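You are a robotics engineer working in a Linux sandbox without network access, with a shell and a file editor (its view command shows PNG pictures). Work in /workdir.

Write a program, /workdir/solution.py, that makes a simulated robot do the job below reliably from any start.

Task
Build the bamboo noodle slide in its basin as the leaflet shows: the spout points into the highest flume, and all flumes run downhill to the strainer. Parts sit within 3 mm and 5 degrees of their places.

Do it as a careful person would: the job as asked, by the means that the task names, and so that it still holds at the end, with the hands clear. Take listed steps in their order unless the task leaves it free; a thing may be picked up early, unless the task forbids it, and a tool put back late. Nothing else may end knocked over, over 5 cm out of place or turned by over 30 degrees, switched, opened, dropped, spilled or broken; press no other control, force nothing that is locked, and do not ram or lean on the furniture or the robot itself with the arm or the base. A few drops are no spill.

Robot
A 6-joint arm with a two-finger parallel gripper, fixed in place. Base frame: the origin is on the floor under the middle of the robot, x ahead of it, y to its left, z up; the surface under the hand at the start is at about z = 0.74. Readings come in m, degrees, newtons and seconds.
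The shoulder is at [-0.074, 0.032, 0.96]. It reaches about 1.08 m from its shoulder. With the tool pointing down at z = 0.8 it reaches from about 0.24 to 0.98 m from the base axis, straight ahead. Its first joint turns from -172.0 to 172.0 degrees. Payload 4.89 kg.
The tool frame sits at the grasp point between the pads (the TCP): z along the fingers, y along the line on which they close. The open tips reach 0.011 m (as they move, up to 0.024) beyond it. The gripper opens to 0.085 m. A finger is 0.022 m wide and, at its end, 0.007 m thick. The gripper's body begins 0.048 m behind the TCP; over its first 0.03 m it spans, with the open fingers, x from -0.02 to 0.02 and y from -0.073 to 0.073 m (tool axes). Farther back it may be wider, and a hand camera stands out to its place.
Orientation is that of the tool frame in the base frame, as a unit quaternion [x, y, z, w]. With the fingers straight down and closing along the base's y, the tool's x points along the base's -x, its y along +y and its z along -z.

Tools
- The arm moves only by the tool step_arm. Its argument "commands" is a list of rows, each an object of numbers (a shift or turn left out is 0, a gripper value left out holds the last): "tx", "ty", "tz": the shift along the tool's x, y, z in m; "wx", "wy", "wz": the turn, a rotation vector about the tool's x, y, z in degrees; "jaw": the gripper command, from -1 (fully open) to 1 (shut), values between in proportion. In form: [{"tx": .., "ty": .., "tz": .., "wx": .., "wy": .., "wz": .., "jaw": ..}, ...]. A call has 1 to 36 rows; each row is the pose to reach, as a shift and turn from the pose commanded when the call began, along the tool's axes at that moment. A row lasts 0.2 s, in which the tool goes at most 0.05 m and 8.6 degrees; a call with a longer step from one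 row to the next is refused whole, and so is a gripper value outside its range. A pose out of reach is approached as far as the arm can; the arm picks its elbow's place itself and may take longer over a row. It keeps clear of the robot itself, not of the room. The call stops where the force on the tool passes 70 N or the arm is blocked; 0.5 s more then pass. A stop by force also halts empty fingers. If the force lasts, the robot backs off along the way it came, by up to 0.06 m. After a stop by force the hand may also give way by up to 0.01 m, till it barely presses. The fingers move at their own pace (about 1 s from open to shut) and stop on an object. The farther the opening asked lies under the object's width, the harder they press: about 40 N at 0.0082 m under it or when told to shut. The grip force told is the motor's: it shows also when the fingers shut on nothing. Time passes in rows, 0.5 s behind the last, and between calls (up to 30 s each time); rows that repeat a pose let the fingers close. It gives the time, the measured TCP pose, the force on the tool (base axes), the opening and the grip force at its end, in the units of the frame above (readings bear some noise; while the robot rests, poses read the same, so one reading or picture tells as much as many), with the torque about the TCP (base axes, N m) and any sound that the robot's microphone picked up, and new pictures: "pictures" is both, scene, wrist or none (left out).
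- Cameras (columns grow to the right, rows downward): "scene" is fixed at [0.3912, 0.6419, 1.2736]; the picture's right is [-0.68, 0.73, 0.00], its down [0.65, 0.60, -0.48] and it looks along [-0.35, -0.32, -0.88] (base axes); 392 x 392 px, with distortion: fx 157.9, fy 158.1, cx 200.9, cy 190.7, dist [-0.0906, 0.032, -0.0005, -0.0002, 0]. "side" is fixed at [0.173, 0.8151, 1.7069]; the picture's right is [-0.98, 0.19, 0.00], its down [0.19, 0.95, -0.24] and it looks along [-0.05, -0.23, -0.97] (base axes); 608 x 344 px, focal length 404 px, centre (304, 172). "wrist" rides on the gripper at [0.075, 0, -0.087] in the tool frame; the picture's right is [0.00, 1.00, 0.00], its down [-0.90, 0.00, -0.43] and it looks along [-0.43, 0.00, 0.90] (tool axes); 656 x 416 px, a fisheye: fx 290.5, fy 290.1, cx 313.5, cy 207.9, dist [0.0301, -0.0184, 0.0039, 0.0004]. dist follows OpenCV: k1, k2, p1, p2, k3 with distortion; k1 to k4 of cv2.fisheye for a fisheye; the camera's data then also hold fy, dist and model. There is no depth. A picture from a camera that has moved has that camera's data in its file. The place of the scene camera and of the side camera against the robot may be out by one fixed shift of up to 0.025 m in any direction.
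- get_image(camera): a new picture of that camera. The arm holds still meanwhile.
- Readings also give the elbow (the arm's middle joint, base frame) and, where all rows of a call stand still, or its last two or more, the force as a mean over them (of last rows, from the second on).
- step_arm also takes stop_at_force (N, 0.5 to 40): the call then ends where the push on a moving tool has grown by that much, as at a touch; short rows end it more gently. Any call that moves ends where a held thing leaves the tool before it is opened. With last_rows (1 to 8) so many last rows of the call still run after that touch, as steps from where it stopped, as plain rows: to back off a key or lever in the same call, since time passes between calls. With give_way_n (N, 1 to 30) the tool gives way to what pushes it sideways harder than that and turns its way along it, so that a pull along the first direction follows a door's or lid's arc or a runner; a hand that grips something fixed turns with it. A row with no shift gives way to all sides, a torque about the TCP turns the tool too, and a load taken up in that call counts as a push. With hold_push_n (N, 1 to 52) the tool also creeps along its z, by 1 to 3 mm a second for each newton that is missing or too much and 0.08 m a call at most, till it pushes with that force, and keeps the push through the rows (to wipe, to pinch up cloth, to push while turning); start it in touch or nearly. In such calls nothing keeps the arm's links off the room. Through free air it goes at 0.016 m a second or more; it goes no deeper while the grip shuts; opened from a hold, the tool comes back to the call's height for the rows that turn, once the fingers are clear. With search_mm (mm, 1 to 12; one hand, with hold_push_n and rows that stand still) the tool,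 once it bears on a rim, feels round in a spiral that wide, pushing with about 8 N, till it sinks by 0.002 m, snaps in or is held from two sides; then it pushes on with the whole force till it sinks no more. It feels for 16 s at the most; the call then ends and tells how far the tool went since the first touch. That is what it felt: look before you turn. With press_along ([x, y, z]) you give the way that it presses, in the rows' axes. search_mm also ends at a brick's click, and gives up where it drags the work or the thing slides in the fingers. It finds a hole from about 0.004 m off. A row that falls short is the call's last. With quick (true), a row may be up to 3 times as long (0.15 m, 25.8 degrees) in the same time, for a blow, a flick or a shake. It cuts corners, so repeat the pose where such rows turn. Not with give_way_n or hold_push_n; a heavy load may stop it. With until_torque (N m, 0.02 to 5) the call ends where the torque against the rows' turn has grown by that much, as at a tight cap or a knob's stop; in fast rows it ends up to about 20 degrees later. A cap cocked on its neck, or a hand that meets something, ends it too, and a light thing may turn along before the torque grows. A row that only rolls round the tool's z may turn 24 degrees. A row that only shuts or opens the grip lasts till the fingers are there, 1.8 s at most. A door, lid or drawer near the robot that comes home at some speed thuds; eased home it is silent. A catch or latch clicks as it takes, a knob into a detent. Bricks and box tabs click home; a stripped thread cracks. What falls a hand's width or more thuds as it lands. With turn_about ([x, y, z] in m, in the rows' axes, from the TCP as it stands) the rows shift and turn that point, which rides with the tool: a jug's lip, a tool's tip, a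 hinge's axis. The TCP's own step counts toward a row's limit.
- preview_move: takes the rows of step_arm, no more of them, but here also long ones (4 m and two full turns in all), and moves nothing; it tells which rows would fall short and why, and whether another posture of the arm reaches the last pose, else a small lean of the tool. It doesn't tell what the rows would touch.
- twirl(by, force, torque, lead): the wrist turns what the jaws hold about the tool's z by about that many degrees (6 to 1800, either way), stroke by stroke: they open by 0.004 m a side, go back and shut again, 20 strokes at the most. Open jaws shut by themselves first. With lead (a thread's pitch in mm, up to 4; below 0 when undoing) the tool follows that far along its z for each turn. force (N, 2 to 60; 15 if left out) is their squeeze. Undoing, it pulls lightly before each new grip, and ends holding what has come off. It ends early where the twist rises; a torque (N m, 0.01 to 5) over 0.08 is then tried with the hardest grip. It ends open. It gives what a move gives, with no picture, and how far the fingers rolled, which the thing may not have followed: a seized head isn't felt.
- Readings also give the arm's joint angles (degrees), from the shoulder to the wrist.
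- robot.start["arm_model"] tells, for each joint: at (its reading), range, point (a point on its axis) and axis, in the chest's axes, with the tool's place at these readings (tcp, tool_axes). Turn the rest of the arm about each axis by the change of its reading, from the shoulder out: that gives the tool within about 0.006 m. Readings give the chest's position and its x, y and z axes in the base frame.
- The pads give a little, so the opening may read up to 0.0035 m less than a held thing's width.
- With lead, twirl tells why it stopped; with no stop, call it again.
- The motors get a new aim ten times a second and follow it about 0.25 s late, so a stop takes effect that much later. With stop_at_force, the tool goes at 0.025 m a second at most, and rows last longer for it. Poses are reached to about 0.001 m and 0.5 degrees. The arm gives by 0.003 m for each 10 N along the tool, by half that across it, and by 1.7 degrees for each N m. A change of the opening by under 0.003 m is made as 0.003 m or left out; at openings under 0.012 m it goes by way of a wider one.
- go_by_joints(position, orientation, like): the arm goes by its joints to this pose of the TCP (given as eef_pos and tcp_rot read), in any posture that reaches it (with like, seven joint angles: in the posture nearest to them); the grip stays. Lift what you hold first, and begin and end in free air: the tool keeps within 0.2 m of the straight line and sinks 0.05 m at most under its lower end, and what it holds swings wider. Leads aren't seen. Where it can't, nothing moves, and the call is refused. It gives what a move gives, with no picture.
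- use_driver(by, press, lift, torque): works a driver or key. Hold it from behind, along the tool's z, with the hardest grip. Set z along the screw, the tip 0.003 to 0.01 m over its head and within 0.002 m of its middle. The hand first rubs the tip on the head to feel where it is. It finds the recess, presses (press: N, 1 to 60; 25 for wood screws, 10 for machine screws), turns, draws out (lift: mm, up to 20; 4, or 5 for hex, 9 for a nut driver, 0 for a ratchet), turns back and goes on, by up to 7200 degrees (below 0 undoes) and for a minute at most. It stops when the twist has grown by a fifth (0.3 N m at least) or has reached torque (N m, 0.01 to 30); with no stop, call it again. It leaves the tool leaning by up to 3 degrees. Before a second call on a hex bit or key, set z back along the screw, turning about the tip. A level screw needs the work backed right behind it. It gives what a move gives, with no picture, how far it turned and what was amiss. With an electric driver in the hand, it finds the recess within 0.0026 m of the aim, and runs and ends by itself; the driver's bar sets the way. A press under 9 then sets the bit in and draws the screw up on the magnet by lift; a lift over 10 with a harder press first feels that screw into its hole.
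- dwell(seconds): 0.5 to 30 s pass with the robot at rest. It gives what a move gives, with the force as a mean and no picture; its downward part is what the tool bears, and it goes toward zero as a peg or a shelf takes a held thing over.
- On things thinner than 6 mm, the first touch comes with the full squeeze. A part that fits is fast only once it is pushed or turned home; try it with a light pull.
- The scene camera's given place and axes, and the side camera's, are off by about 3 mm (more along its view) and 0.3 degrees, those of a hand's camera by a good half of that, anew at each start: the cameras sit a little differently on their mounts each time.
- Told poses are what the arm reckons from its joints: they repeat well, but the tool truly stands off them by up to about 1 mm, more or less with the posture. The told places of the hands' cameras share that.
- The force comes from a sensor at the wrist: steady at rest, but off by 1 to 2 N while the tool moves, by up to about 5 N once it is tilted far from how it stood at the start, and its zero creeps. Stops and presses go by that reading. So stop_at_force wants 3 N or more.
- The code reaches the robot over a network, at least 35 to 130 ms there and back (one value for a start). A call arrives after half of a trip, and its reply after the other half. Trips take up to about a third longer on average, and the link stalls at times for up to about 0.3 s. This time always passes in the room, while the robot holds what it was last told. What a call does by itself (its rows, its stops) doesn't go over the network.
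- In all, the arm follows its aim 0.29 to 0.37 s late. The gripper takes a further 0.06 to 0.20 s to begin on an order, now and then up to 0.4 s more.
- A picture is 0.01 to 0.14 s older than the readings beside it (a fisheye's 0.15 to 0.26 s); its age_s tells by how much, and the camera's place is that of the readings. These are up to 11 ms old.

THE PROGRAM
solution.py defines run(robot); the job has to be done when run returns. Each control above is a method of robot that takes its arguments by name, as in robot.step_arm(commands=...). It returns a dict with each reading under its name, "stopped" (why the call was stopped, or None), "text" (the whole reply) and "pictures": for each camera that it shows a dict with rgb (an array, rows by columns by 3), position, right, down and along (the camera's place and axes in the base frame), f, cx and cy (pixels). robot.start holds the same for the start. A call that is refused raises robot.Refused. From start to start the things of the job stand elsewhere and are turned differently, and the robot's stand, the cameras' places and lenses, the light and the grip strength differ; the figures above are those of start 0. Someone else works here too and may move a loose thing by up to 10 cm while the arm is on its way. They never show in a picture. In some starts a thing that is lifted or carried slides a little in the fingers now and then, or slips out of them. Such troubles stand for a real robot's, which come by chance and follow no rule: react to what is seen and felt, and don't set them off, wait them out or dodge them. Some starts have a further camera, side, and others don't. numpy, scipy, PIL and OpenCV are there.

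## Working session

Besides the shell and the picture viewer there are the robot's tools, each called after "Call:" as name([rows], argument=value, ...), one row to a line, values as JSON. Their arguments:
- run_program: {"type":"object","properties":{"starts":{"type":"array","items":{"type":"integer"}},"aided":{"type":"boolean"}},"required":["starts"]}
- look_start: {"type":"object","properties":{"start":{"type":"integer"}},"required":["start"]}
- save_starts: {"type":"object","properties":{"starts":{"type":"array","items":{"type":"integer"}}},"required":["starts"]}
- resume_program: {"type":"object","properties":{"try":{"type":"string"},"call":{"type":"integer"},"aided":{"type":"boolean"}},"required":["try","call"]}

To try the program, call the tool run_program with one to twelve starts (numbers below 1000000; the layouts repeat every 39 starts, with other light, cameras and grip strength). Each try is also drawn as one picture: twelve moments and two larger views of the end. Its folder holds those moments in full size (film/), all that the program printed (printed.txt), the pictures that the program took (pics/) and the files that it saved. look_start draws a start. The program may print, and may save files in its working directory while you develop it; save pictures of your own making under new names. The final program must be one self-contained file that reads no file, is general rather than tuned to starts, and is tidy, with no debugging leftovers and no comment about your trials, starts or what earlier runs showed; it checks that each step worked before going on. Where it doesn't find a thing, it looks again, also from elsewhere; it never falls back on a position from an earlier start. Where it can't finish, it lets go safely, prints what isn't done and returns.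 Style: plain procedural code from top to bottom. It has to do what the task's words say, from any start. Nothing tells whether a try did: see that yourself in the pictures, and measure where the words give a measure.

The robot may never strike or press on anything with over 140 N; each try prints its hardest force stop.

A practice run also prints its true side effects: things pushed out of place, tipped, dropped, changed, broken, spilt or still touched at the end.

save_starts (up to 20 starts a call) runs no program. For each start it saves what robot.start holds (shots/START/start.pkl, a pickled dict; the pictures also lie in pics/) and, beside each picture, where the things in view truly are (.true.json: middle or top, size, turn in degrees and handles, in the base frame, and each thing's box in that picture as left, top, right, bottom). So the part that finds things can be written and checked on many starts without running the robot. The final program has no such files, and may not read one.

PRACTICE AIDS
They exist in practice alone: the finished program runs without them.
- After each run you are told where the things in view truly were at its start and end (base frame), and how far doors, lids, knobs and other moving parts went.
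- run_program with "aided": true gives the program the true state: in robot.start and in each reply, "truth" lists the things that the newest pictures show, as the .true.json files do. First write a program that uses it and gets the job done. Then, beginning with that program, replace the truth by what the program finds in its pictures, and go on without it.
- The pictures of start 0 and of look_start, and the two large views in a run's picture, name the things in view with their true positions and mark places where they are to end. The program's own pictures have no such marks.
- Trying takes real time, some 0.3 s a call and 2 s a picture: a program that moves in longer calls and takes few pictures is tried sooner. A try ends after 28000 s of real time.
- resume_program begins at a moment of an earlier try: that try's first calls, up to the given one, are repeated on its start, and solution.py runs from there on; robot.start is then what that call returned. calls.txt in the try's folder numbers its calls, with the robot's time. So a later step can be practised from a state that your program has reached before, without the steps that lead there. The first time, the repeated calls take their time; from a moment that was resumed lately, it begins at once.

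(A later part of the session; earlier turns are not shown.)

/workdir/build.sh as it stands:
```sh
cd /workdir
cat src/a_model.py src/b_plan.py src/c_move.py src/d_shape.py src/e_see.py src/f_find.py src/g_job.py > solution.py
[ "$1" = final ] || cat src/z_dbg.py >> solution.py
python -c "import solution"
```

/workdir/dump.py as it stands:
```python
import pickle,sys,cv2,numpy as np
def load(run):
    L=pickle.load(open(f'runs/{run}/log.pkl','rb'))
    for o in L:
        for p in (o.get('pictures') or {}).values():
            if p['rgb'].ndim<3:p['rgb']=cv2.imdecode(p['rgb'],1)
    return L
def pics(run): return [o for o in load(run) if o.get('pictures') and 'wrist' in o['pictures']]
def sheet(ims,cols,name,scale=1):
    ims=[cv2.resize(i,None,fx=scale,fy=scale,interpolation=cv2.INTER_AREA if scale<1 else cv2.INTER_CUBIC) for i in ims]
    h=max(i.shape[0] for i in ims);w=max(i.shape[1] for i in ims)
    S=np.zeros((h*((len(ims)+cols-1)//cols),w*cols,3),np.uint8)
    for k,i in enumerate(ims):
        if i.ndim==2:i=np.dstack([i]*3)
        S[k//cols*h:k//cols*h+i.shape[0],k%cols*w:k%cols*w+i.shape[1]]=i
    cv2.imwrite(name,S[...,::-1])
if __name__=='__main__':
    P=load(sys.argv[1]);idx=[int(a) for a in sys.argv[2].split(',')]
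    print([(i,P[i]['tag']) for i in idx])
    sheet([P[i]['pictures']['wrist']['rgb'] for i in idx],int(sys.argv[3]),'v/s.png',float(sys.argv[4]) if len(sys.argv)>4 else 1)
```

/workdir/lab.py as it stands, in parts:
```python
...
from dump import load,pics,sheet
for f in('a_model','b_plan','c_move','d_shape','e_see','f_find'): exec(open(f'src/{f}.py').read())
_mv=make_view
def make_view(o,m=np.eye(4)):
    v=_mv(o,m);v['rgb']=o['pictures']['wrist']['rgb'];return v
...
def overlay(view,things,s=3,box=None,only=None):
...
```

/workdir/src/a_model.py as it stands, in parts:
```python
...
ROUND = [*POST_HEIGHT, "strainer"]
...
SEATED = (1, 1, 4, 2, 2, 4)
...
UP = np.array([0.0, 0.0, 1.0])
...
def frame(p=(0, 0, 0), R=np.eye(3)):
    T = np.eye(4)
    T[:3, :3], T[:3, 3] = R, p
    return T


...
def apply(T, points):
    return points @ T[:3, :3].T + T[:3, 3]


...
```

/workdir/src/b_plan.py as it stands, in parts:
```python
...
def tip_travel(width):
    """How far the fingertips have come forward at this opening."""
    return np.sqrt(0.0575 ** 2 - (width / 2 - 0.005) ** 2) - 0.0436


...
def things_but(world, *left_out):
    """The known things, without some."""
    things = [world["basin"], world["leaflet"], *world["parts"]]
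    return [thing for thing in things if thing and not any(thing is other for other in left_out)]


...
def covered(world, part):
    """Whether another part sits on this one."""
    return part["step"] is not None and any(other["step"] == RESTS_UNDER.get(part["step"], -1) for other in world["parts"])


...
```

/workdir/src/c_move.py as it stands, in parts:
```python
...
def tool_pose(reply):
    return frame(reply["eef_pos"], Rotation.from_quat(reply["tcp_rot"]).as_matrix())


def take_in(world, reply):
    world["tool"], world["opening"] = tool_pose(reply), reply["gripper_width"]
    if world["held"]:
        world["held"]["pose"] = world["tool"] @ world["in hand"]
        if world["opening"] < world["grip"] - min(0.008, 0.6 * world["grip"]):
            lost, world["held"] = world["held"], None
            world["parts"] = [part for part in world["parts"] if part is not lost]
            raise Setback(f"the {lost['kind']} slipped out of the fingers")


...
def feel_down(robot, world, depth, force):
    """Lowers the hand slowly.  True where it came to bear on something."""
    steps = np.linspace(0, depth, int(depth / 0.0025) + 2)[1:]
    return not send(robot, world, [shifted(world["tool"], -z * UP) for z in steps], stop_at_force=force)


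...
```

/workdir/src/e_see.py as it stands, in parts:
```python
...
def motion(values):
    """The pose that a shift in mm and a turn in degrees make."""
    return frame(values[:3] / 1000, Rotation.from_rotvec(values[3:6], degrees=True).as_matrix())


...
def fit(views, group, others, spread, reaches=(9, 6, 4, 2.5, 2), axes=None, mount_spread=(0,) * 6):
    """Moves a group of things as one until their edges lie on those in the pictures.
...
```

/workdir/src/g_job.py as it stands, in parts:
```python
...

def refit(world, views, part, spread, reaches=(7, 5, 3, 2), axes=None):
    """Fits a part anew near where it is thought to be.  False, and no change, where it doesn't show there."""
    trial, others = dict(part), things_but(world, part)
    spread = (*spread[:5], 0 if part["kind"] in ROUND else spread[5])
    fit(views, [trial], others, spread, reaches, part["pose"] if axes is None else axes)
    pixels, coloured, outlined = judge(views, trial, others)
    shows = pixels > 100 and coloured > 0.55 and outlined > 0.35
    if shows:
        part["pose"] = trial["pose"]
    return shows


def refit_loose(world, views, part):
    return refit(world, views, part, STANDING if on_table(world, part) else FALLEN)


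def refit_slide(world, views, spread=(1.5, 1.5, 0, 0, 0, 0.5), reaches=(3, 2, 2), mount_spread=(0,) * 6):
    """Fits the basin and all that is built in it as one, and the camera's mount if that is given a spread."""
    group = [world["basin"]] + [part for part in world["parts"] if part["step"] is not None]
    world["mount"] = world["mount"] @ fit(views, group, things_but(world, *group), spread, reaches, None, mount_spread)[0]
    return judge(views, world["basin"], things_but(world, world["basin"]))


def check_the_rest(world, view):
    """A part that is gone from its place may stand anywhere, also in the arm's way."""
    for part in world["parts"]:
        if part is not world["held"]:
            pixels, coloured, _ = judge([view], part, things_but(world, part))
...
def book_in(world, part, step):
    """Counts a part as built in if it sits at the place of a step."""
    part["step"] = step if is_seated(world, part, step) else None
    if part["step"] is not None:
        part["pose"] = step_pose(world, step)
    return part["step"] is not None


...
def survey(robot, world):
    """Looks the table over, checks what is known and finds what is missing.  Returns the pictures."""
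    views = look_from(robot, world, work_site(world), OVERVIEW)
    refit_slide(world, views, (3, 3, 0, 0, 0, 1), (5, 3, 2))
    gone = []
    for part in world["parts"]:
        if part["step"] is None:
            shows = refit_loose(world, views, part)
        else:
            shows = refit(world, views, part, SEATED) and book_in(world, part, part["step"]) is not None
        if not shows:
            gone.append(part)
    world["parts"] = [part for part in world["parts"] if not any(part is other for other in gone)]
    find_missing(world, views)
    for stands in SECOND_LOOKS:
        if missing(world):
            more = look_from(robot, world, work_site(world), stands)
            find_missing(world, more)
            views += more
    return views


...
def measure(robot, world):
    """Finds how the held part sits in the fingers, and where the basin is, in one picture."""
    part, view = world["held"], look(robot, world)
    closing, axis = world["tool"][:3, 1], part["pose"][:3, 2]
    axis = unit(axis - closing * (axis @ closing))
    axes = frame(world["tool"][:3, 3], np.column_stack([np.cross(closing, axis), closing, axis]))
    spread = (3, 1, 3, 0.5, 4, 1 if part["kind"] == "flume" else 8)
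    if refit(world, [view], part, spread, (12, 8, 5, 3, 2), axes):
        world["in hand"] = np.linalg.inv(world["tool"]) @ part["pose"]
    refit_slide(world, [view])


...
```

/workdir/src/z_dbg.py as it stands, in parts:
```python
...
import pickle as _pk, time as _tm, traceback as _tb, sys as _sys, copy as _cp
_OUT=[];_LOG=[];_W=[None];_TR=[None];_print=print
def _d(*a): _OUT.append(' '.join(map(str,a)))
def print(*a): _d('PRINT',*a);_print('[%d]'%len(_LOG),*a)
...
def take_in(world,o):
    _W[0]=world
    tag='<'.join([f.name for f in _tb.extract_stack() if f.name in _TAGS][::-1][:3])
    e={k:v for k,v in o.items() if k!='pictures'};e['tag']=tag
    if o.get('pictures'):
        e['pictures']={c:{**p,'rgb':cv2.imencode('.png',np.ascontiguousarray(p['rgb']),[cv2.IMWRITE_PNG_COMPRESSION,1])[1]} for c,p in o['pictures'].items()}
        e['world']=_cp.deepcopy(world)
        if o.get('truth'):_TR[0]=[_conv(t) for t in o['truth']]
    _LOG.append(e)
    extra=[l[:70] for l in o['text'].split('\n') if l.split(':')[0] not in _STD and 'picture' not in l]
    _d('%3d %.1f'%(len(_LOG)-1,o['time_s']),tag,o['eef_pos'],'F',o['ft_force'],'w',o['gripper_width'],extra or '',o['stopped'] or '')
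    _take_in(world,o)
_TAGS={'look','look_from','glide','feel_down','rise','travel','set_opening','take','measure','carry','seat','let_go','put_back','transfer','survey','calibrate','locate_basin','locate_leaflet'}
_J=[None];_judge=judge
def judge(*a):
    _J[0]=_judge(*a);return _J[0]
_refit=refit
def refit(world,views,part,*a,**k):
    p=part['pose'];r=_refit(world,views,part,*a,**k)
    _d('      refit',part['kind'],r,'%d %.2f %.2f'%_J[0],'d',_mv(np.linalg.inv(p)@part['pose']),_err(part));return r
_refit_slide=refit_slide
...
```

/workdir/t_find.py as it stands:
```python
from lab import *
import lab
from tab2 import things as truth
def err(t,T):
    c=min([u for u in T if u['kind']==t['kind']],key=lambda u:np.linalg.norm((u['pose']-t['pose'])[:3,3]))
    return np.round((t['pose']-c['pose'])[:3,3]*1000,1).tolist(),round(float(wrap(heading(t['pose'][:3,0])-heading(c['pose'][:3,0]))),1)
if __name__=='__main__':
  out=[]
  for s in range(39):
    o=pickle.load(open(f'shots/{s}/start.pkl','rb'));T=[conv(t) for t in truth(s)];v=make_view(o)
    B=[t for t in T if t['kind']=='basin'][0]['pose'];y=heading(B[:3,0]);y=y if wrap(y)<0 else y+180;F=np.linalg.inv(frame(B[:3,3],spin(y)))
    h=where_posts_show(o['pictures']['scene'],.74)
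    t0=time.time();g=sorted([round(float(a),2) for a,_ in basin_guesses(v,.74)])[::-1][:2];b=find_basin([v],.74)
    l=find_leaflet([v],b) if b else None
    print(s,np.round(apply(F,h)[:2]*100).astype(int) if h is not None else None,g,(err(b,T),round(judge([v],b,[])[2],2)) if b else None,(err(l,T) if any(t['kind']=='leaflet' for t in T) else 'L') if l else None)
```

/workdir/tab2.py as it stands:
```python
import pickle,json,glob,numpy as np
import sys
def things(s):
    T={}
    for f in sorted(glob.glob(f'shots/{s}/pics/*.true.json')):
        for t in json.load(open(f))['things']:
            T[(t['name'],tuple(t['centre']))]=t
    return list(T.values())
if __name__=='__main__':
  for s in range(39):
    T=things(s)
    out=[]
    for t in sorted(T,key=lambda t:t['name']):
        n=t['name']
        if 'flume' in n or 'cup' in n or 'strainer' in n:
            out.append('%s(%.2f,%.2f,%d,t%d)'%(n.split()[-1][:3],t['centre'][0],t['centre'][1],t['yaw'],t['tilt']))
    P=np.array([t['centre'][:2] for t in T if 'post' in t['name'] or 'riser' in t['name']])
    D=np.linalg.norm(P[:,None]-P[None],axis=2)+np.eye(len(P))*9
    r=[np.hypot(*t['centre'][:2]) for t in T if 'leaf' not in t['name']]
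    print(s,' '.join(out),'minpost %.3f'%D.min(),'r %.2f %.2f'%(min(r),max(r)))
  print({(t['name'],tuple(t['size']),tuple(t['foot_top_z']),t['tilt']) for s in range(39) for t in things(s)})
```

```bash
cd /workdir; grep -v "^ *[0-9]* [0-9.]* \(glide\|travel\|look\|set_open\|rise\)" runs/010_start14/dbg.txt | cut -c1-170 | sed -n 1,62p
```

```text
  0 0.0  [0.2322, 0.4535, 0.9917] F [0.0, 0.0, 0.0] w 0.0851  
      slide 52133 1.00 0.64 [-3.8, 5.4, 0.1] err [-0.6, -1.3, -0.0] -0.1 tilt 0/0.0 ('mount', [1.3, 1.9, -4.8, -0.2, 0.2, 0.1])
      slide 102218 1.00 0.69 [0.4, 0.6, 0.2] err [-0.8, -0.6, 0.0] 0.1 tilt 0/0.0 
      search flume 4.9s ([0.334, 0.394, 0.74], 0.91, 'err [-0.6, -0.9, 0.0] 0.0 tilt 0/0.0')
      search flume 3.4s ([0.725, 0.517, 0.74], 0.68, 'err [-0.2, -0.8, 0.0] 0.1 tilt 0/0.0')
      search flume 3.0s ([0.685, 0.443, 0.74], 0.67, 'err [0.1, -0.9, 0.0] 0.1 tilt 0/0.0')
      search strainer 0.2s ([0.512, 0.559, 0.74], 0.71, 'err [-0.2, -0.6, 0.0]  tilt 0/0.0')
      search spout cup 1.7s ([0.444, 0.511, 0.74], 0.64, 'err [-0.9, -1.0, 0.0] 0.7 tilt 0/0.0')
      search riser 0.2s ([0.357, 0.097, 0.74], 0.69, 'err [-0.5, -2.3, 0.0]  tilt 0/0.0')
      search tall post 0.2s ([0.333, 0.29, 0.74], 0.7, 'err [-0.9, -1.5, 0.0]  tilt 0/0.0')
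      search tall post 0.2s ([0.452, 0.174, 0.74], 0.69, 'err [-0.0, -2.2, 0.0]  tilt 0/0.0')
      search medium post 0.2s ([0.397, 0.204, 0.74], 0.71, 'err [-0.1, -1.9, 0.0]  tilt 0/0.0')
      search medium post 0.2s ([0.381, 0.151, 0.74], 0.8, 'err [-0.6, -1.7, 0.0]  tilt 0/0.0')
      search short post 0.2s ([0.249, 0.287, 0.74], 0.78, 'err [-1.0, -1.7, 0.0]  tilt 0/0.0')
      search short post 0.2s ([0.352, 0.23, 0.74], 0.8, 'err [-0.2, -2.2, 0.0]  tilt 0/0.0')
      slide 283229 1.00 0.74 [0.1, 0.0, -0.3] err [-0.7, -0.5, 0.0] -0.1 tilt 0/0.0 ('mount', [2.1, 2.0, -3.2, -0.1, 0.1, 0.2])
      refit flume True 22843 0.91 0.89 d [-0.5, -0.4, 0.0, -0.0, 0.0, 0.0] err [-0.5, -0.3, 0.0] 0.1 tilt 0/0.0
      refit flume True 17301 0.90 0.83 d [-0.2, 0.1, 0.0, 0.0, 0.0, -0.0] err [-0.1, -1.1, 0.0] 0.1 tilt 0/0.0
      refit flume True 22633 0.90 0.84 d [0.1, 0.3, 0.0, 0.0, 0.0, -0.1] err [0.3, -0.8, 0.0] 0.0 tilt 0/0.0
      refit strainer True 6771 0.88 0.84 d [0.4, -0.1, 0.0, -0.0, 0.0, 0.0] err [0.2, -0.7, 0.0]  tilt 0/0.0
      refit spout cup True 8605 0.85 0.75 d [-0.6, -0.1, 0.0, 0.0, -0.0, -0.1] err [-0.5, -0.5, 0.0] 0.5 tilt 0/0.0
      refit riser True 7286 0.86 0.90 d [-0.2, 1.5, 0.0, 0.0, 0.0, -0.0] err [-0.9, -0.9, 0.0]  tilt 0/0.0
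      refit tall post True 8113 0.87 0.89 d [-0.1, 1.1, 0.0, -0.0, 0.0, 0.0] err [-1.1, -0.4, 0.0]  tilt 0/0.0
      refit tall post True 5659 0.85 0.88 d [-0.7, 0.7, 0.0, -0.0, 0.0, 0.0] err [-0.7, -1.5, 0.0]  tilt 0/0.0
      refit medium post True 5084 0.87 0.91 d [-0.5, 1.0, 0.0, -0.0, 0.0, 0.0] err [-0.6, -0.9, 0.0]  tilt 0/0.0
      refit medium post True 3344 0.87 0.92 d [-0.5, 1.1, 0.0, 0.0, -0.0, 0.0] err [-1.1, -0.6, 0.0]  tilt 0/0.0
      refit short post True 2185 0.83 0.97 d [0.3, 1.3, 0.0, -0.0, -0.0, -0.0] err [-0.7, -0.4, 0.0]  tilt 0/0.0
      refit short post True 3010 0.84 0.98 d [-0.4, 1.2, 0.0, -0.0, -0.0, 0.0] err [-0.6, -1.0, 0.0]  tilt 0/0.0
STEP 0 strainer merit 17.8 lean 0 0
      refit strainer True 8278 0.98 1.00 d [0.1, -0.0, 0.0, -0.0, 0.0, 0.0] err [0.2, -0.7, 0.0]  tilt 0/0.0
 41 119.1 feel_down<feel_down<take [0.5117, 0.559, 0.7799] F [-0.9, 0.9, -0.3] w 0.0725  
 42 120.4 feel_down<feel_down<take [0.5128, 0.5602, 0.7736] F [-0.8, 0.8, -0.8] w 0.0725  
      refit strainer True 15439 0.98 0.88 d [0.1, 0.0, 0.0, 0.0, -0.0, 0.0] err [0.4, -0.7, 0.0]  tilt 0/0.0
      refit strainer True 13940 0.99 0.87 d [-0.6, 0.6, 0.9, -0.2, 0.3, -0.0] err [-0.7, -0.5, 1.0]  tilt 0/0.4
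      slide 85205 0.99 0.61 [0.5, -0.0, 0.1] err [-0.3, -0.1, 0.0] -0.0 tilt 0/0.0 
      refit strainer True 14002 0.99 0.75 d [-0.1, 0.1, -0.0, -0.1, -0.1, -0.0] err [-0.4, -0.5, 1.5]  tilt 0/0.3
      slide 96221 0.99 0.49 [-0.0, -0.4, -0.1] err [-0.1, -0.4, 0.0] -0.1 tilt 0/0.0 
 51 135.5 feel_down<feel_down<seat [0.5344, 0.2642, 0.7815] F [-0.1, 1.1, -0.5] w 0.0548 ['stopped in row 9: the force on the tool changed by as much as was aske'] stoppe
      depth [0.4, -0.2, 0.7] nudge [0. 0. 0.]
 52 136.9 feel_down<feel_down<seat [0.5345, 0.2642, 0.7814] F [-0.6, 1.3, 0.3] w 0.0548 ['stopped in row 4: the force on the tool changed by as much as was aske'] stopped
      depth [0.5, -0.2, 0.6] nudge [0. 0. 0.]
      slide 76605 0.99 0.58 [-0.5, 0.4, 0.0] err [-0.7, -0.4, 0.0] -0.1 tilt 0/0.0 
      refit strainer True 8328 1.00 0.94 d [0.2, -0.4, 0.8, -0.1, 0.4, 0.0] err [-0.7, -0.4, 0.8]  tilt 0/0.4
STEP 1 short post merit 17.9 lean 0 0
      refit short post True 2155 0.93 0.99 d [0.4, 0.2, 0.0, -0.0, -0.0, -0.0] err [-0.3, -0.2, 0.0]  tilt 0/0.0
 59 152.8 feel_down<feel_down<take [0.2505, 0.2885, 0.7775] F [-0.8, -0.2, -0.7] w 0.0414  
 60 154.1 feel_down<feel_down<take [0.2496, 0.2887, 0.7713] F [-0.6, 0.3, 0.1] w 0.0414  
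      refit short post True 4295 0.93 0.90 d [0.2, 0.1, 0.0, 0.0, 0.0, 0.0] err [-0.1, -0.1, 0.0]  tilt 0/0.0
      refit short post True 3839 0.89 0.73 d [-0.6, -0.0, 1.7, 0.0, -0.1, -0.0] err [-0.9, -0.1, 0.3]  tilt 0/0.2
      slide 81523 0.99 0.35 [0.0, -0.3, 0.2] err [-0.5, -0.6, 0.0] 0.2 tilt 0/0.0 
      refit short post True 3835 0.88 0.71 d [0.1, 0.0, 0.1, 0.0, -0.3, -0.0] err [-0.7, -0.0, 0.9]  tilt 0/0.5
      slide 92985 0.99 0.36 [-0.0, -0.1, 0.0] err [-0.5, -0.7, 0.0] 0.2 tilt 0/0.0 
 70 172.2 feel_down<feel_down<seat [0.6357, 0.3556, 0.7783] F [0.3, 0.9, 0.8] w 0.0259 ['stopped in row 10: the force on the tool changed by as much as was ask'] stopped 
      depth [-0.5, -0.0, 0.8] nudge [0. 0. 0.]
 71 173.6 feel_down<feel_down<seat [0.6358, 0.3556, 0.7783] F [0.2, 1.2, 0.6] w 0.0259 ['stopped in row 4: the force on the tool changed by as much as was aske'] stopped 
      depth [-0.4, -0.0, 0.8] nudge [0. 0. 0.]
      slide 72964 0.99 0.41 [-0.1, -0.1, 0.0] err [-0.4, -0.8, 0.0] 0.2 tilt 0/0.0 
      refit short post True 2197 0.96 0.95 d [-0.7, -0.2, 1.2, 0.0, -0.1, -0.0] err [-0.8, -0.2, 1.2]  tilt 0/0.1
STEP 2 short post merit 14.2 lean 12 12
      refit short post True 1893 0.94 1.00 d [0.7, -0.1, 0.0, 0.0, 0.0, 0.0] err [0.1, -1.1, 0.0]  tilt 0/0.0
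 79 190.4 feel_down<feel_down<take [0.3534, 0.2297, 0.7772] F [-0.3, 1.2, -1.5] w 0.0422  
 80 191.7 feel_down<feel_down<take [0.3538, 0.2297, 0.7702] F [-0.3, 0.2, -1.4] w 0.0422  
```

```bash
cd /workdir && f=runs/010_start14/dbg.txt; grep -n "^STEP 11" $f; grep -A14 "^STEP 0" $f | grep -v refit | cut -c1-110; grep "depth" $f | awk 'NR%2==0' | cut -c1-50 | tr '\n' ' '; grep -A48 "^STEP 11" $f | grep  "refit\|slide" | cut -c1-150;  grep -A90 "^STEP 11" $f | grep "refit short\|search" | cut -c1-150; tail -1 $f
```

```text
410:STEP 11 spout cup merit 16.4 lean 0 0
STEP 0 strainer merit 17.8 lean 0 0
 38 112.3 travel<take<transfer [0.5122, 0.5596, 0.8277] F [0.2, 0.6, -0.3] w 0.0725  
 39 113.2 look<take<transfer [0.5122, 0.5596, 0.8279] F [0.1, 0.6, -0.4] w 0.0725  
 40 114.4 glide<take<transfer [0.5122, 0.5596, 0.8278] F [-0.3, 0.5, -0.9] w 0.0725  
 41 119.1 feel_down<feel_down<take [0.5117, 0.559, 0.7799] F [-0.9, 0.9, -0.3] w 0.0725  
 42 120.4 feel_down<feel_down<take [0.5128, 0.5602, 0.7736] F [-0.8, 0.8, -0.8] w 0.0725  
 43 121.3 look<take<transfer [0.5127, 0.5601, 0.7737] F [-0.4, 0.7, -0.7] w 0.0725  
 44 123.5 set_opening<take<transfer [0.5126, 0.5602, 0.7735] F [-0.3, 0.9, 0.1] w 0.0548  
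 45 124.8 glide<rise<take [0.5126, 0.5601, 0.7909] F [-0.6, 0.9, -0.7] w 0.0548  
 46 128.7 travel<carry<transfer [0.5322, 0.2652, 0.8179] F [0.0, 0.6, -0.1] w 0.0548  
 47 129.6 look<measure<carry [0.5321, 0.2653, 0.8178] F [-0.2, 0.8, 0.1] w 0.0548  
      slide 85205 0.99 0.61 [0.5, -0.0, 0.1] err [-0.3, -0.1, 0.0] -0.0 tilt 0/0.0 
      depth [0.5, -0.2, 0.6] nudge [0. 0. 0.]       depth [-0.4, -0.0, 0.8] nudge [0. 0. 0.]       depth [-0.2, 0.3, 0.8] nudge [0. 0. 0.]       depth [0.6, 1.0, 13.1] nudge [0. 0. 0.]       depth [1.0, -0.7, 1.9] nudge [0. 0. 0.]       depth [0.0, -0.2, 0.8] nudge [0. 0. 0.]       depth [-0.0, -0.1, 0.7] nudge [0. 0. 0.]       depth [0.4, 0.4, 0.5] nudge [0. 0. 0.]       depth [0.6, 0.0, 0.5] nudge [0. 0. 0.]       depth [0.6, 0.1, 1.0] nudge [0. 0. 0.]       depth [0.7, 0.4, 0.8] nudge [0. 0. 0.]       depth [0.3, 0.4, 0.6] nudge [0. 0. 0.]       depth [0.2, -0.3, 0.7] nudge [0. 0. 0.]       refit spout cup True 5916 0.91 0.95 d [-0.2, -0.0, 0.0, 0.0, -0.0, -0.6] err [-0.4, -0.4, 0.0] -0.0 tilt 0/0.0
      refit spout cup True 11742 0.96 0.92 d [-0.2, -0.1, 0.0, 0.0, 0.0, 0.0] err [-0.3, -0.2, 0.0] -0.0 tilt 0/0.0
      refit spout cup True 10633 0.86 0.46 d [-0.0, -0.4, 0.4, -0.3, 1.0, -2.6] err [-0.8, -0.6, 1.0] -16.7 tilt 1/0.9
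      slide 14216 0.96 0.47 [-0.3, 0.5, 0.3] err [-0.3, -1.0, 0.0] 0.3 tilt 0/0.0 
      refit spout cup True 10583 0.86 0.47 d [0.2, -0.0, -0.2, 0.0, 0.0, 0.2] err [-1.1, -0.8, 0.4] -16.8 tilt 0/0.2
      slide 14508 0.95 0.49 [-0.2, 0.0, 0.1] err [-0.4, -1.1, 0.0] 0.4 tilt 0/0.0 
      refit spout cup True 10623 0.83 0.42 d [-0.1, -0.2, 0.3, -0.1, 0.0, -0.7] err [-0.7, -0.7, 0.3] -17.5 tilt 0/0.2
      slide 14998 0.96 0.49 [0.2, -0.1, -0.1] err [-0.2, -1.1, 0.0] 0.3 tilt 0/0.0 
      slide 13886 0.96 0.52 [-0.1, 0.1, 0.1] err [-0.4, -1.1, 0.0] 0.3 tilt 0/0.0 
      refit spout cup True 5884 0.82 0.64 d [-0.0, 0.1, 0.2, -0.4, 0.0, 1.4] err [-0.8, -1.1, 0.2] -16.3 tilt 0/0.4
      slide 47333 0.96 0.71 [0.5, 0.2, -0.1] err [-0.2, -0.6, 0.0] 0.2 tilt 0/0.0 
      refit flume True 15922 0.95 0.62 d [-0.5, -0.2, 0.7, -0.3, -0.0, 0.0] err [-0.4, -1.0, 0.7] 0.3 tilt 0/0.3
      refit flume True 24773 0.93 0.75 d [0.4, -0.4, 0.6, -0.3, -0.2, 0.2] err [0.4, -1.0, 0.6] 0.4 tilt 0/0.4
      refit flume True 9693 0.94 0.66 d [0.6, -0.7, 1.3, 0.5, -0.1, -0.3] err [-0.4, -0.7, 1.3] -0.0 tilt 0/0.5
      refit short post False 368 0.55 0.62 d [0.0, 0.0, 0.0, 0.0, -0.0, -0.0] err [0.1, 0.1, -0.0]  tilt 0/0.0
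      refit short post True 359 0.64 0.75 d [-0.3, 0.1, 0.5, 0.2, -0.1, -0.0] err [-0.5, -0.8, 0.5]  tilt 0/0.2
      search short post 0.3s None
      search short post 0.3s None
      search short post 0.3s None
cpu 75
```

View /workdir/runs/010_start14/film.png

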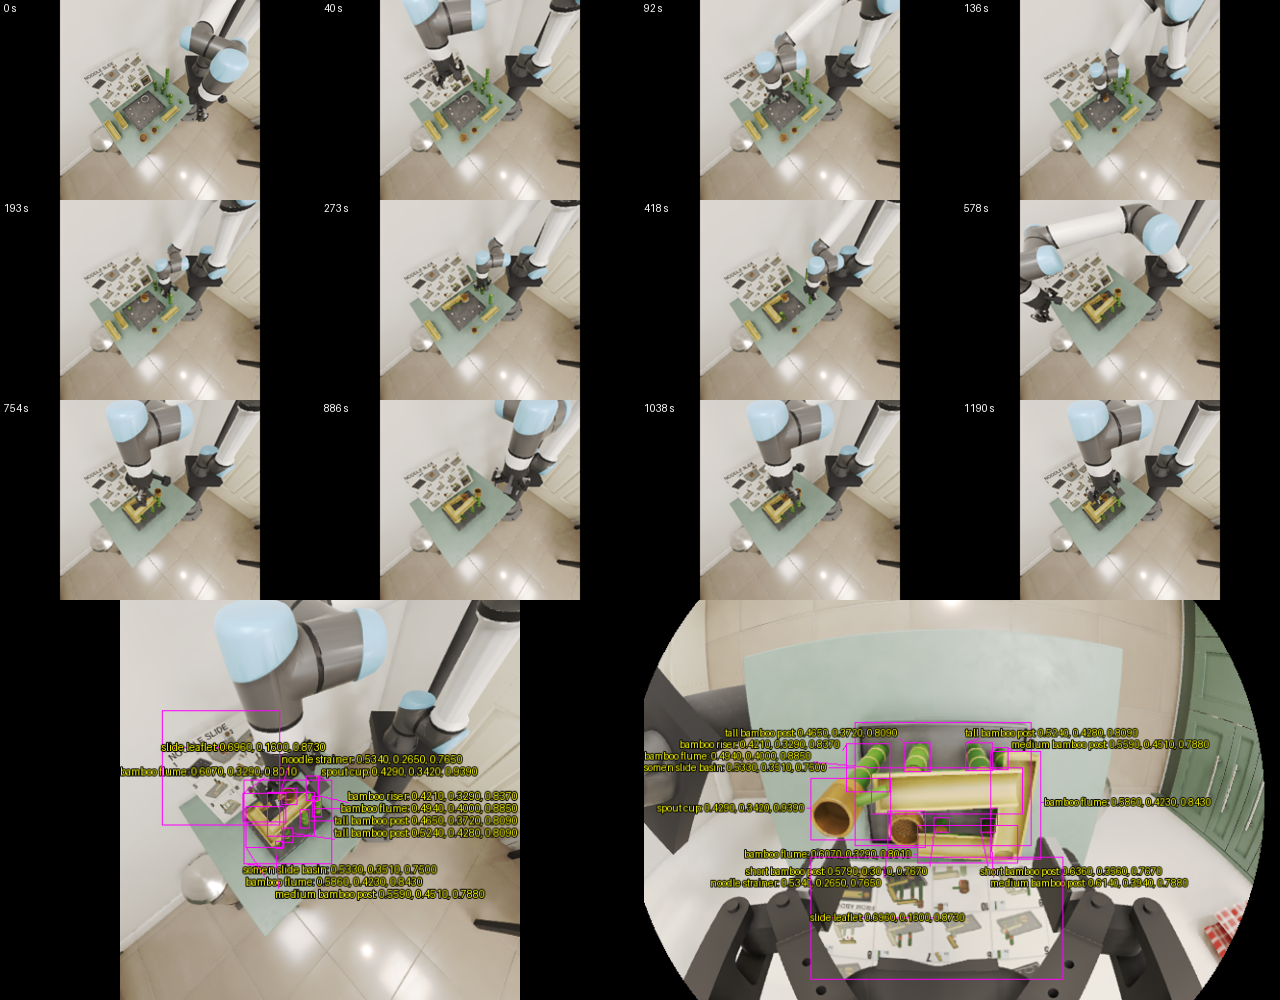

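```bash
cd /workdir && cat > ov.py <<'E'
"""python ov.py RUN i,j,k cols scale [box]: overlays of the program's world on logged pictures (after the fits that followed)"""
from lab import *
L=load(sys.argv[1]);ims=[]
for i in map(int,sys.argv[2].split(',')):
    o=L[i];w=o['world'];v=make_view(o,w['mount'])
    if w['held']: w['held']['pose']=tool_pose(o)@w['in hand']
    box=list(map(int,sys.argv[5].split(','))) if len(sys.argv)>5 else None
    ims.append(overlay(v,things_but(w),int(float(sys.argv[4])+.99),box) if things_but(w) else v['rgb']);print(i,o['tag'])
s=float(sys.argv[4]);sheet(ims,int(sys.argv[3]),'v/s.png',s/int(s+.99))
E
grep -A48 "^STEP 11" runs/010_start14/dbg.txt | grep "look<measure" | cut -c1-50; grep -A28 "^STEP 1 " runs/010_start14/dbg.txt | grep "look<measure" | cut -c1-50;  python t_find.py | awk '{$2="";$3="";print}' | cut -c1-100 | grep -v "None None" | head -40
```

```text
268 540.9 look<measure<carry [0.4216, 0.3285, 0.99
270 543.0 look<measure<carry [0.4214, 0.3265, 0.99
272 545.4 look<measure<seat [0.4208, 0.3267, 0.973
 66 166.2 look<measure<carry [0.6353, 0.3557, 0.81
 68 168.5 look<measure<seat [0.6364, 0.3556, 0.793
0   [0.73, 0.72] (([-4.1, -2.4, 0.0], 0.3), np.float64(0.91)) ([-4.4, 1.6, 0.0], -0.2)
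1   [0.78, 0.24] (([-1.2, 0.7, 0.0], -0.2), np.float64(0.74)) ([-6.4, -48.0, 0.0], -0.5)
3   [0.7, 0.25] (([0.9, -1.2, 0.0], 0.4), np.float64(0.84)) ([2.5, 2.2, 0.0], -0.3)
5   [0.81, 0.81] (([-1.1, 0.3, 0.0], -0.5), np.float64(0.55)) ([-2.7, 6.6, 0.0], -1.0)
6   [0.38, 0.14] (([-6.1, -2.6, 0.0], -0.8), np.float64(0.93)) None
7   [0.78, 0.78] (([0.6, -0.4, 0.0], 0.4), np.float64(0.92)) ([-0.2, 1.1, 0.0], -0.6)
10   [0.76, 0.23] (([-1.0, 3.5, 0.0], -0.3), np.float64(0.42)) ([-0.1, 9.6, 0.0], -0.8)
11   [0.57, 0.21] (([0.3, -1.3, 0.0], -0.1), np.float64(0.82)) L
13   [0.57, 0.56] (([-3.0, -1.9, 0.0], -0.9), np.float64(0.75)) L
15   [0.56, 0.26] (([-4.6, 7.2, 0.0], 0.1), np.float64(0.47)) ([-3.1, 5.1, 0.0], -0.2)
17   [0.51, 0.24] (([-0.2, -1.9, 0.0], 0.0), np.float64(0.88)) L
19   [0.81, 0.81] (([-1.7, -0.8, 0.0], -0.5), np.float64(0.9)) ([-2.9, -45.6, 0.0], -1.0)
20   [0.57, 0.23] (([2.7, 4.1, 0.0], -0.2), np.float64(0.36)) ([-1.1, 4.0, 0.0], -0.7)
22   [0.33, 0.33] (([0.7, -2.7, 0.0], 0.0), np.float64(0.77)) None
24   [0.32, 0.32] (([2.0, -3.8, 0.0], -1.7), np.float64(0.84)) None
25   [0.72, 0.23] (([-0.5, 1.2, 0.0], -0.1), np.float64(0.87)) ([-24.0, 7.6, 0.0], -1.4)
27   [0.31, 0.2] (([1.1, 6.6, 0.0], 0.2), np.float64(0.59)) L
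29   [0.47, 0.47] (([-1.5, -0.4, 0.0], -0.6), np.float64(0.78)) None
35   [0.7, 0.26] (([0.9, -2.9, 0.0], 0.3), np.float64(0.81)) L
36   [0.76, 0.71] (([-0.5, -5.0, 0.0], -0.3), np.float64(0.78)) None
```

```bash
cd /workdir && python ov.py 010_start14 270,68 1 2 60,0,600,300
```

```text
270 look<measure<carry
68 look<measure<seat
```

View /workdir/v/s.png

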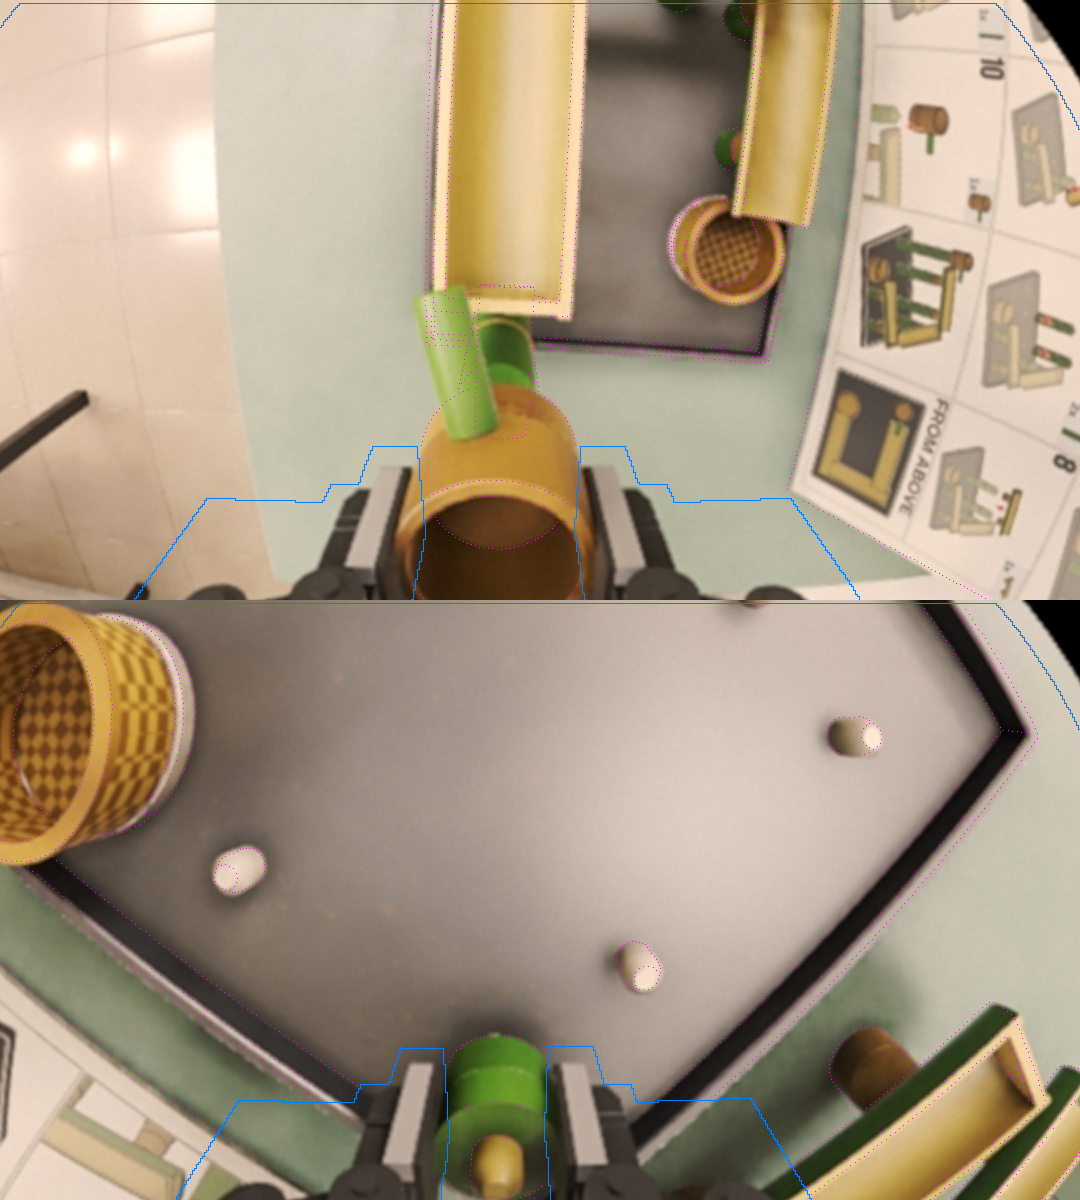

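```bash
cd /workdir && python - <<'E'
s=open('src/g_job.py').read()
def rep(a,b):
    global s
    assert a in s,a
    s=s.replace(a,b)
i=s.index('def refit(world');j=s.index('def refit_loose')
s=s[:i]+'''def refit(world, views, part, spread, reaches=(7, 5, 3, 2), axes=None):
    """Fits a part anew near where it is thought to be.  False, and no change, where it doesn't show there.

    Edges pull it in from a few degrees only, so it is also tried from the wider turns that cover most of its colours.
    """
    others = things_but(world, part)
    axes = part["pose"] if axes is None else axes
    spread = np.array([*spread[:5], 0 if part["kind"] in ROUND else spread[5]])
    best = dict(part)
    fit(views, [best], others, spread, reaches, axes)
    pixels, coloured, outlined = judge(views, best, others)
    for axis in 3 + np.flatnonzero(spread[3:] >= 4):
        turns = [motion(0.75 * k * spread * (np.arange(6) == axis)) for k in range(-8, 9) if k]
        trials = [{**part, "pose": axes @ T @ np.linalg.inv(axes) @ best["pose"]} for T in turns]
        scores = np.array([judge(views[:2], trial, others) for trial in trials])
        trial = trials[np.argmax(scores[:, 0] * (scores[:, 1] - 0.5) * (1 + scores[:, 2]))]
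        fit(views, [trial], others, spread, reaches, axes)
        verdict = judge(views, trial, others)
        if verdict[0] > 0.6 * pixels and verdict[1] * verdict[2] > coloured * outlined + 0.03:
            best, (pixels, coloured, outlined) = trial, verdict
    shows = pixels > 100 and coloured > 0.55 and outlined > 0.35
    if shows:
        part["pose"] = best["pose"]
    return shows


'''+s[j:]
rep('''    axes = frame(world["tool"][:3, 3], np.column_stack([np.cross(closing, axis), closing, axis]))
''','''    pads = apply(world["tool"], (tip_travel(world["grip"]) - 0.008) * UP)
    axes = frame(pads, np.column_stack([np.cross(closing, axis), closing, axis]))
''')
rep('''    gone = []
    for part in world["parts"]:
        if part["step"] is None:
            shows = refit_loose(world, views, part)
        else:
            shows = refit(world, views, part, SEATED) and book_in(world, part, part["step"]) is not None
        if not shows:
            gone.append(part)
    world["parts"] = [part for part in world["parts"] if not any(part is other for other in gone)]
''','''    for part in sorted(world["parts"], key=lambda part: -part["pose"][2, 3]):
        if covered(world, part):
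            continue
        if not (refit_loose(world, views, part) if part["step"] is None else refit(world, views, part, SEATED)):
            forget(world, part)
        elif part["step"] is not None:
            book_in(world, part, part["step"])
''')
open('src/g_job.py','w').write(s)
s=open('src/c_move.py').read()
rep('''            world["parts"] = [part for part in world["parts"] if part is not lost]
''','''            forget(world, lost)
''')
rep('''def take_in(''','''def forget(world, part):
    world["parts"] = [other for other in world["parts"] if other is not part]


def take_in(''')
rep('int(depth / 0.0025) + 2','int(depth / 0.003) + 2')
open('src/c_move.py','w').write(s)
s=open('src/z_dbg.py').read()
rep("""_d('      refit',part['kind'],r,'%d %.2f %.2f'%_J[0]""","""_d('      refit',part['kind'],r,'%d %.2f %.2f'%_judge(views,part,things_but(world,part))""")
rep("""_J=[None];_judge=judge
def judge(*a):
    _J[0]=_judge(*a);return _J[0]
""","_judge=judge\n")
rep("if f.name in _TAGS]","if f.name in _TAGS and f.lineno<_L0]")
rep("_OUT=[];","_L0=_sys._getframe().f_lineno;_OUT=[];")
open('src/z_dbg.py','w').write(s)
s=open('lab.py').read()
rep("'f_find')","'f_find','g_job')")
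open('lab.py','w').write(s)
E
cat > t_slide.py <<'E'
from lab import *
import lab,copy
def mv(T): return np.round(np.r_[T[:3,3]*1000,Rotation.from_matrix(T[:3,:3]).as_rotvec(degrees=True)],1)
L=load(sys.argv[1]);rng=np.random.default_rng(0)
for i,o in enumerate(L):
    if not o['tag'].startswith('look<measure<seat'):continue
    v=make_view(o,o['world']['mount']);lab.look=lambda r,w:v;lab.refit_slide=lambda *a:0
    def go(m):
        w=copy.deepcopy(o['world']);w['tool']=tool_pose(o);A=frame((0,0,.005))
        w['in hand']=A@motion(np.array(m,float))@np.linalg.inv(A)@w['in hand'];w['held']['pose']=w['tool']@w['in hand'];measure(None,w);return w['in hand']
    t0=time.time();ref=go([0]*6);k=o['world']['held']['kind'];t0=time.time()-t0;out=[]
    for m in [(3,0,3,0,0,0),(-4,0,-4,0,0,0),(2,0,-2,0,5,0),(0,0,2,0,-6,0),(-2,0,0,0,11,0),(2,0,0,0,-12,0),(0,0,-3,0,18,0),(0,0,0,0,-19,0)]+([(2,0,0,0,4,25),(0,0,2,0,-8,-12)] if k=='spout cup' else []):
        d=mv(np.linalg.inv(ref)@go(m));out.append('%.1f/%.0f'%(np.linalg.norm(d[:3]),np.linalg.norm(d[3:5 if k in ROUND else 6])))
    print(i,k[:6],'%.1fs'%t0,mv(np.linalg.inv(o['world']['in hand'])@ref)[3:],' '.join(out),flush=True)
E
OMP_NUM_THREADS=1 python t_slide.py 010_start14
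```

```text
49 strain 0.3s [-0.1 -0.1 -0. ] 2.5/5 1.9/7 0.1/0 0.1/0 2.0/7 2.7/11 3.6/7 2.8/11
68 short  0.2s [ 0.  -0.3 -0. ] 0.2/0 0.2/0 0.4/0 0.1/0 0.7/1 0.5/0 0.2/0 0.4/1
88 short  0.1s [-0.1 -0.1 -0. ] 0.1/0 0.1/0 0.4/0 0.2/0 0.4/1 0.6/1 0.5/0 0.2/0
108 flume 0.3s [-0.1 -0.7  0.2] 0.3/0 3.2/3 3.1/3 0.1/0 0.4/0 3.2/3 0.9/1 3.2/3
114 flume 0.3s [-0.2 -0.4 -0.2] 0.0/0 1.2/0 0.1/0 0.0/0 1.2/1 0.3/0 3.6/3 1.3/0
134 medium 0.2s [-0.1 -0.3  0. ] 0.1/0 0.3/0 0.3/0 0.1/0 0.4/0 11.0/12 0.0/0 0.2/0
154 medium 0.2s [-0.2  0.1 -0. ] 0.1/0 0.1/0 0.2/0 0.0/0 0.3/0 0.3/0 0.1/0 0.1/0
172 flume 0.3s [-0.  -0.1 -0. ] 0.3/0 0.8/0 0.2/0 0.1/0 0.3/0 0.7/0 0.4/0 0.9/0
192 tall p 0.2s [-0.   0.1 -0. ] 0.1/0 0.1/0 0.2/0 0.1/0 0.3/0 0.7/0 0.1/0 0.0/0
210 tall p 0.3s [-0.   0.1 -0. ] 0.0/0 0.1/0 0.1/0 0.1/0 0.1/0 0.8/0 0.0/0 0.2/0
230 flume 0.3s [0.1 0.1 0. ] 0.0/0 0.1/0 0.0/0 0.2/0 0.1/0 4.4/11 0.1/0 8.5/12
250 riser 0.3s [-0.1 -0.  -0. ] 0.1/0 0.1/0 0.2/0 0.1/0 0.4/0 0.8/0 0.4/0 0.1/0
272 spout  0.4s [-0.1 -0.1 16.5] 0.0/0 0.3/0 0.4/1 0.6/1 0.5/1 1.6/3 2.1/4 2.6/5 0.8/1 0.1/0
```

```bash
cd /workdir && python - <<'E'
s=open('src/g_job.py').read()
def rep(a,b):
    global s
    assert a in s,a
    s=s.replace(a,b)
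i=s.index('def refit(world');j=s.index('def refit_loose')
s=s[:i]+'''def refit(world, views, part, spread, reaches=(7, 5, 3, 2), axes=None):
    """Fits a part anew near where it is thought to be.  False, and no change, where it doesn't show there.

    Edges pull it in from nearby only.  As long as the fit is not a good one, it starts over from farther off.
    """
    others = things_but(world, part)
    axes = part["pose"] if axes is None else axes
    spread = np.array([*spread[:5], 0 if part["kind"] in ROUND else spread[5]])
    rng = np.random.default_rng(0)
    best, (pixels, coloured, outlined) = part, (0, 0, 0)
    for tries in range(8):
        leaps = rng.normal(0, spread * (1, 1, 1, 2.5, 2.5, 2.5), (12, 6)) * (rng.random((12, 6)) < 0.6)
        trials = [{**part, "pose": axes @ motion(leap) @ np.linalg.inv(axes) @ best["pose"]} for leap in leaps]
        scores = [n * (share - 0.5) * (1 + found) for n, share, found in
                  (judge(views[:2], trial, others) for trial in trials if tries)]
        trial = trials[np.argmax(scores)] if tries else dict(part)
        fit(views, [trial], others, spread, reaches, axes)
        verdict = judge(views, trial, others)
        if not tries or verdict[0] > 0.6 * pixels and verdict[1] * verdict[2] > coloured * outlined + 0.02:
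            best, (pixels, coloured, outlined) = trial, verdict
        if coloured * outlined > 0.8 - 0.03 * tries:
            break
    shows = pixels > 100 and coloured > 0.55 and outlined > 0.35
    if shows:
        part["pose"] = best["pose"]
    return shows


'''+s[j:]
open('src/g_job.py','w').write(s)
E
OMP_NUM_THREADS=1 python t_slide.py 010_start14
```

```text
49 strain 0.5s [-0.1 -0.1 -0. ] 2.6/11 0.6/1 0.1/0 0.1/0 0.8/3 2.7/11 0.1/0 2.7/11
68 short  0.7s [ 0.  -0.3 -0. ] 0.2/0 0.2/0 0.4/0 0.1/0 0.7/1 0.5/0 0.2/0 0.4/1
88 short  0.7s [-0.1 -0.1 -0. ] 0.1/0 0.2/0 0.1/0 0.2/0 0.0/0 0.6/1 0.4/0 0.3/1
108 flume 0.3s [-0.1 -0.7  0.2] 0.3/0 0.4/0 0.1/0 0.1/0 0.4/0 0.5/0 1.7/1 0.1/0
114 flume 0.8s [-0.2 -0.4 -0.2] 3.6/5 1.2/0 0.1/0 0.0/0 1.2/1 0.4/0 1.1/0 1.3/0
134 medium 0.0s [-0.1 -0.3  0. ] 0.1/0 0.3/0 0.3/0 0.1/0 0.0/0 0.5/0 0.1/0 0.3/0
154 medium 0.7s [-0.2  0.1 -0. ] 0.1/0 0.1/0 0.2/0 0.0/0 0.3/0 0.1/0 0.1/0 0.1/0
172 flume 0.1s [-0.  -0.1 -0. ] 0.3/0 0.8/0 0.2/0 0.1/0 0.3/0 0.7/0 0.4/0 0.9/0
192 tall p 0.5s [-0.   0.1 -0. ] 0.1/0 0.1/0 0.2/0 0.1/0 0.3/0 0.1/0 0.1/0 0.1/0
210 tall p 0.2s [-0.   0.1 -0. ] 0.0/0 0.1/0 0.1/0 0.1/0 0.1/0 0.6/0 0.0/0 0.5/0
230 flume 0.7s [0.1 0.1 0. ] 0.0/0 0.1/0 0.0/0 0.2/0 0.1/0 5.1/12 0.1/0 2.6/4
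250 riser 0.3s [-0.1 -0.  -0. ] 0.1/0 0.1/0 0.2/0 0.1/0 0.3/0 1.2/0 0.3/0 0.2/0
272 spout  0.2s [-0.6 -0.1 16.7] 0.0/0 0.2/0 0.6/1 0.5/1 1.3/3 1.3/2 0.5/1 2.4/5 0.3/0 0.2/0
```

```bash
cd /workdir && sed -i "s/measure(None,w);return w\['in hand'\]/measure(None,w);J[0]=judge([v],w['held'],things_but(w,w['held']));return w['in hand']/; s/^L=load/J=[0];L=load/; s/out=\[\]/out=['(%.2f %.2f)'%J[0][1:]]/; s/out.append('%.1f\/%.0f'%(np.linalg.norm(d\[:3\]),np.linalg.norm(d\[3:5 if k in ROUND else 6\])))/a=np.linalg.norm(d[3:5 if k in ROUND else 6]);out.append('%s (%.2f %.2f)'%(d[[0,2,4]],*J[0][1:]) if a>1.5 else '.')/" t_slide.py; OMP_NUM_THREADS=1 python t_slide.py 010_start14; python ov.py 010_start14 49,230 2 1.6 130,0,500,330
```

```text
49 strain 0.3s [-0.1 -0.1 -0. ] (0.99 0.74) [  2.6   0.3 -11.1] (0.99 0.63) . . . [ 0.3  0.  -1.5] (0.99 0.74) [  2.7   0.2 -11.2] (0.99 0.65) . [  2.7   0.2 -11.2] (0.99 0.64)
68 short  0.6s [ 0.  -0.3 -0. ] (0.88 0.71) . . . . . . . .
88 short  0.7s [-0.1 -0.1 -0. ] (0.76 0.60) . . . . . . . .
108 flume 0.3s [-0.1 -0.7  0.2] (0.96 0.83) . . . . . . . .
114 flume 0.7s [-0.2 -0.4 -0.2] (0.96 0.77) [ 1.  -0.3  0.5] (0.97 0.82) . . . . . . .
134 medium 0.1s [-0.1 -0.3  0. ] (0.95 0.85) . . . . . . . .
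154 medium 0.7s [-0.2  0.1 -0. ] (0.83 0.71) . . . . . . . .
172 flume 0.1s [-0.  -0.1 -0. ] (0.97 0.94) . . . . . . . .
192 tall p 0.5s [-0.   0.1 -0. ] (0.84 0.83) . . . . . . . .
210 tall p 0.2s [-0.   0.1 -0. ] (0.86 0.90) . . . . . . . .
230 flume 0.8s [0.1 0.1 0. ] (0.95 0.72) . . . . . [-2.3  4.5 12. ] (0.98 0.63) . [-1.   2.1  3.4] (0.96 0.71)
250 riser 0.5s [-0.1 -0.  -0. ] (0.86 0.86) . . . . . . . .
272 spout  0.3s [-0.6 -0.1 16.7] (0.97 0.93) . . . . [-0.3  0.2  0.7] (0.97 0.78) [ 0.4 -0.  -0.5] (0.97 0.83) . [ 0.7 -0.  -1.1] (0.97 0.76) . .
49 look<measure<seat
230 look<measure<seat
```

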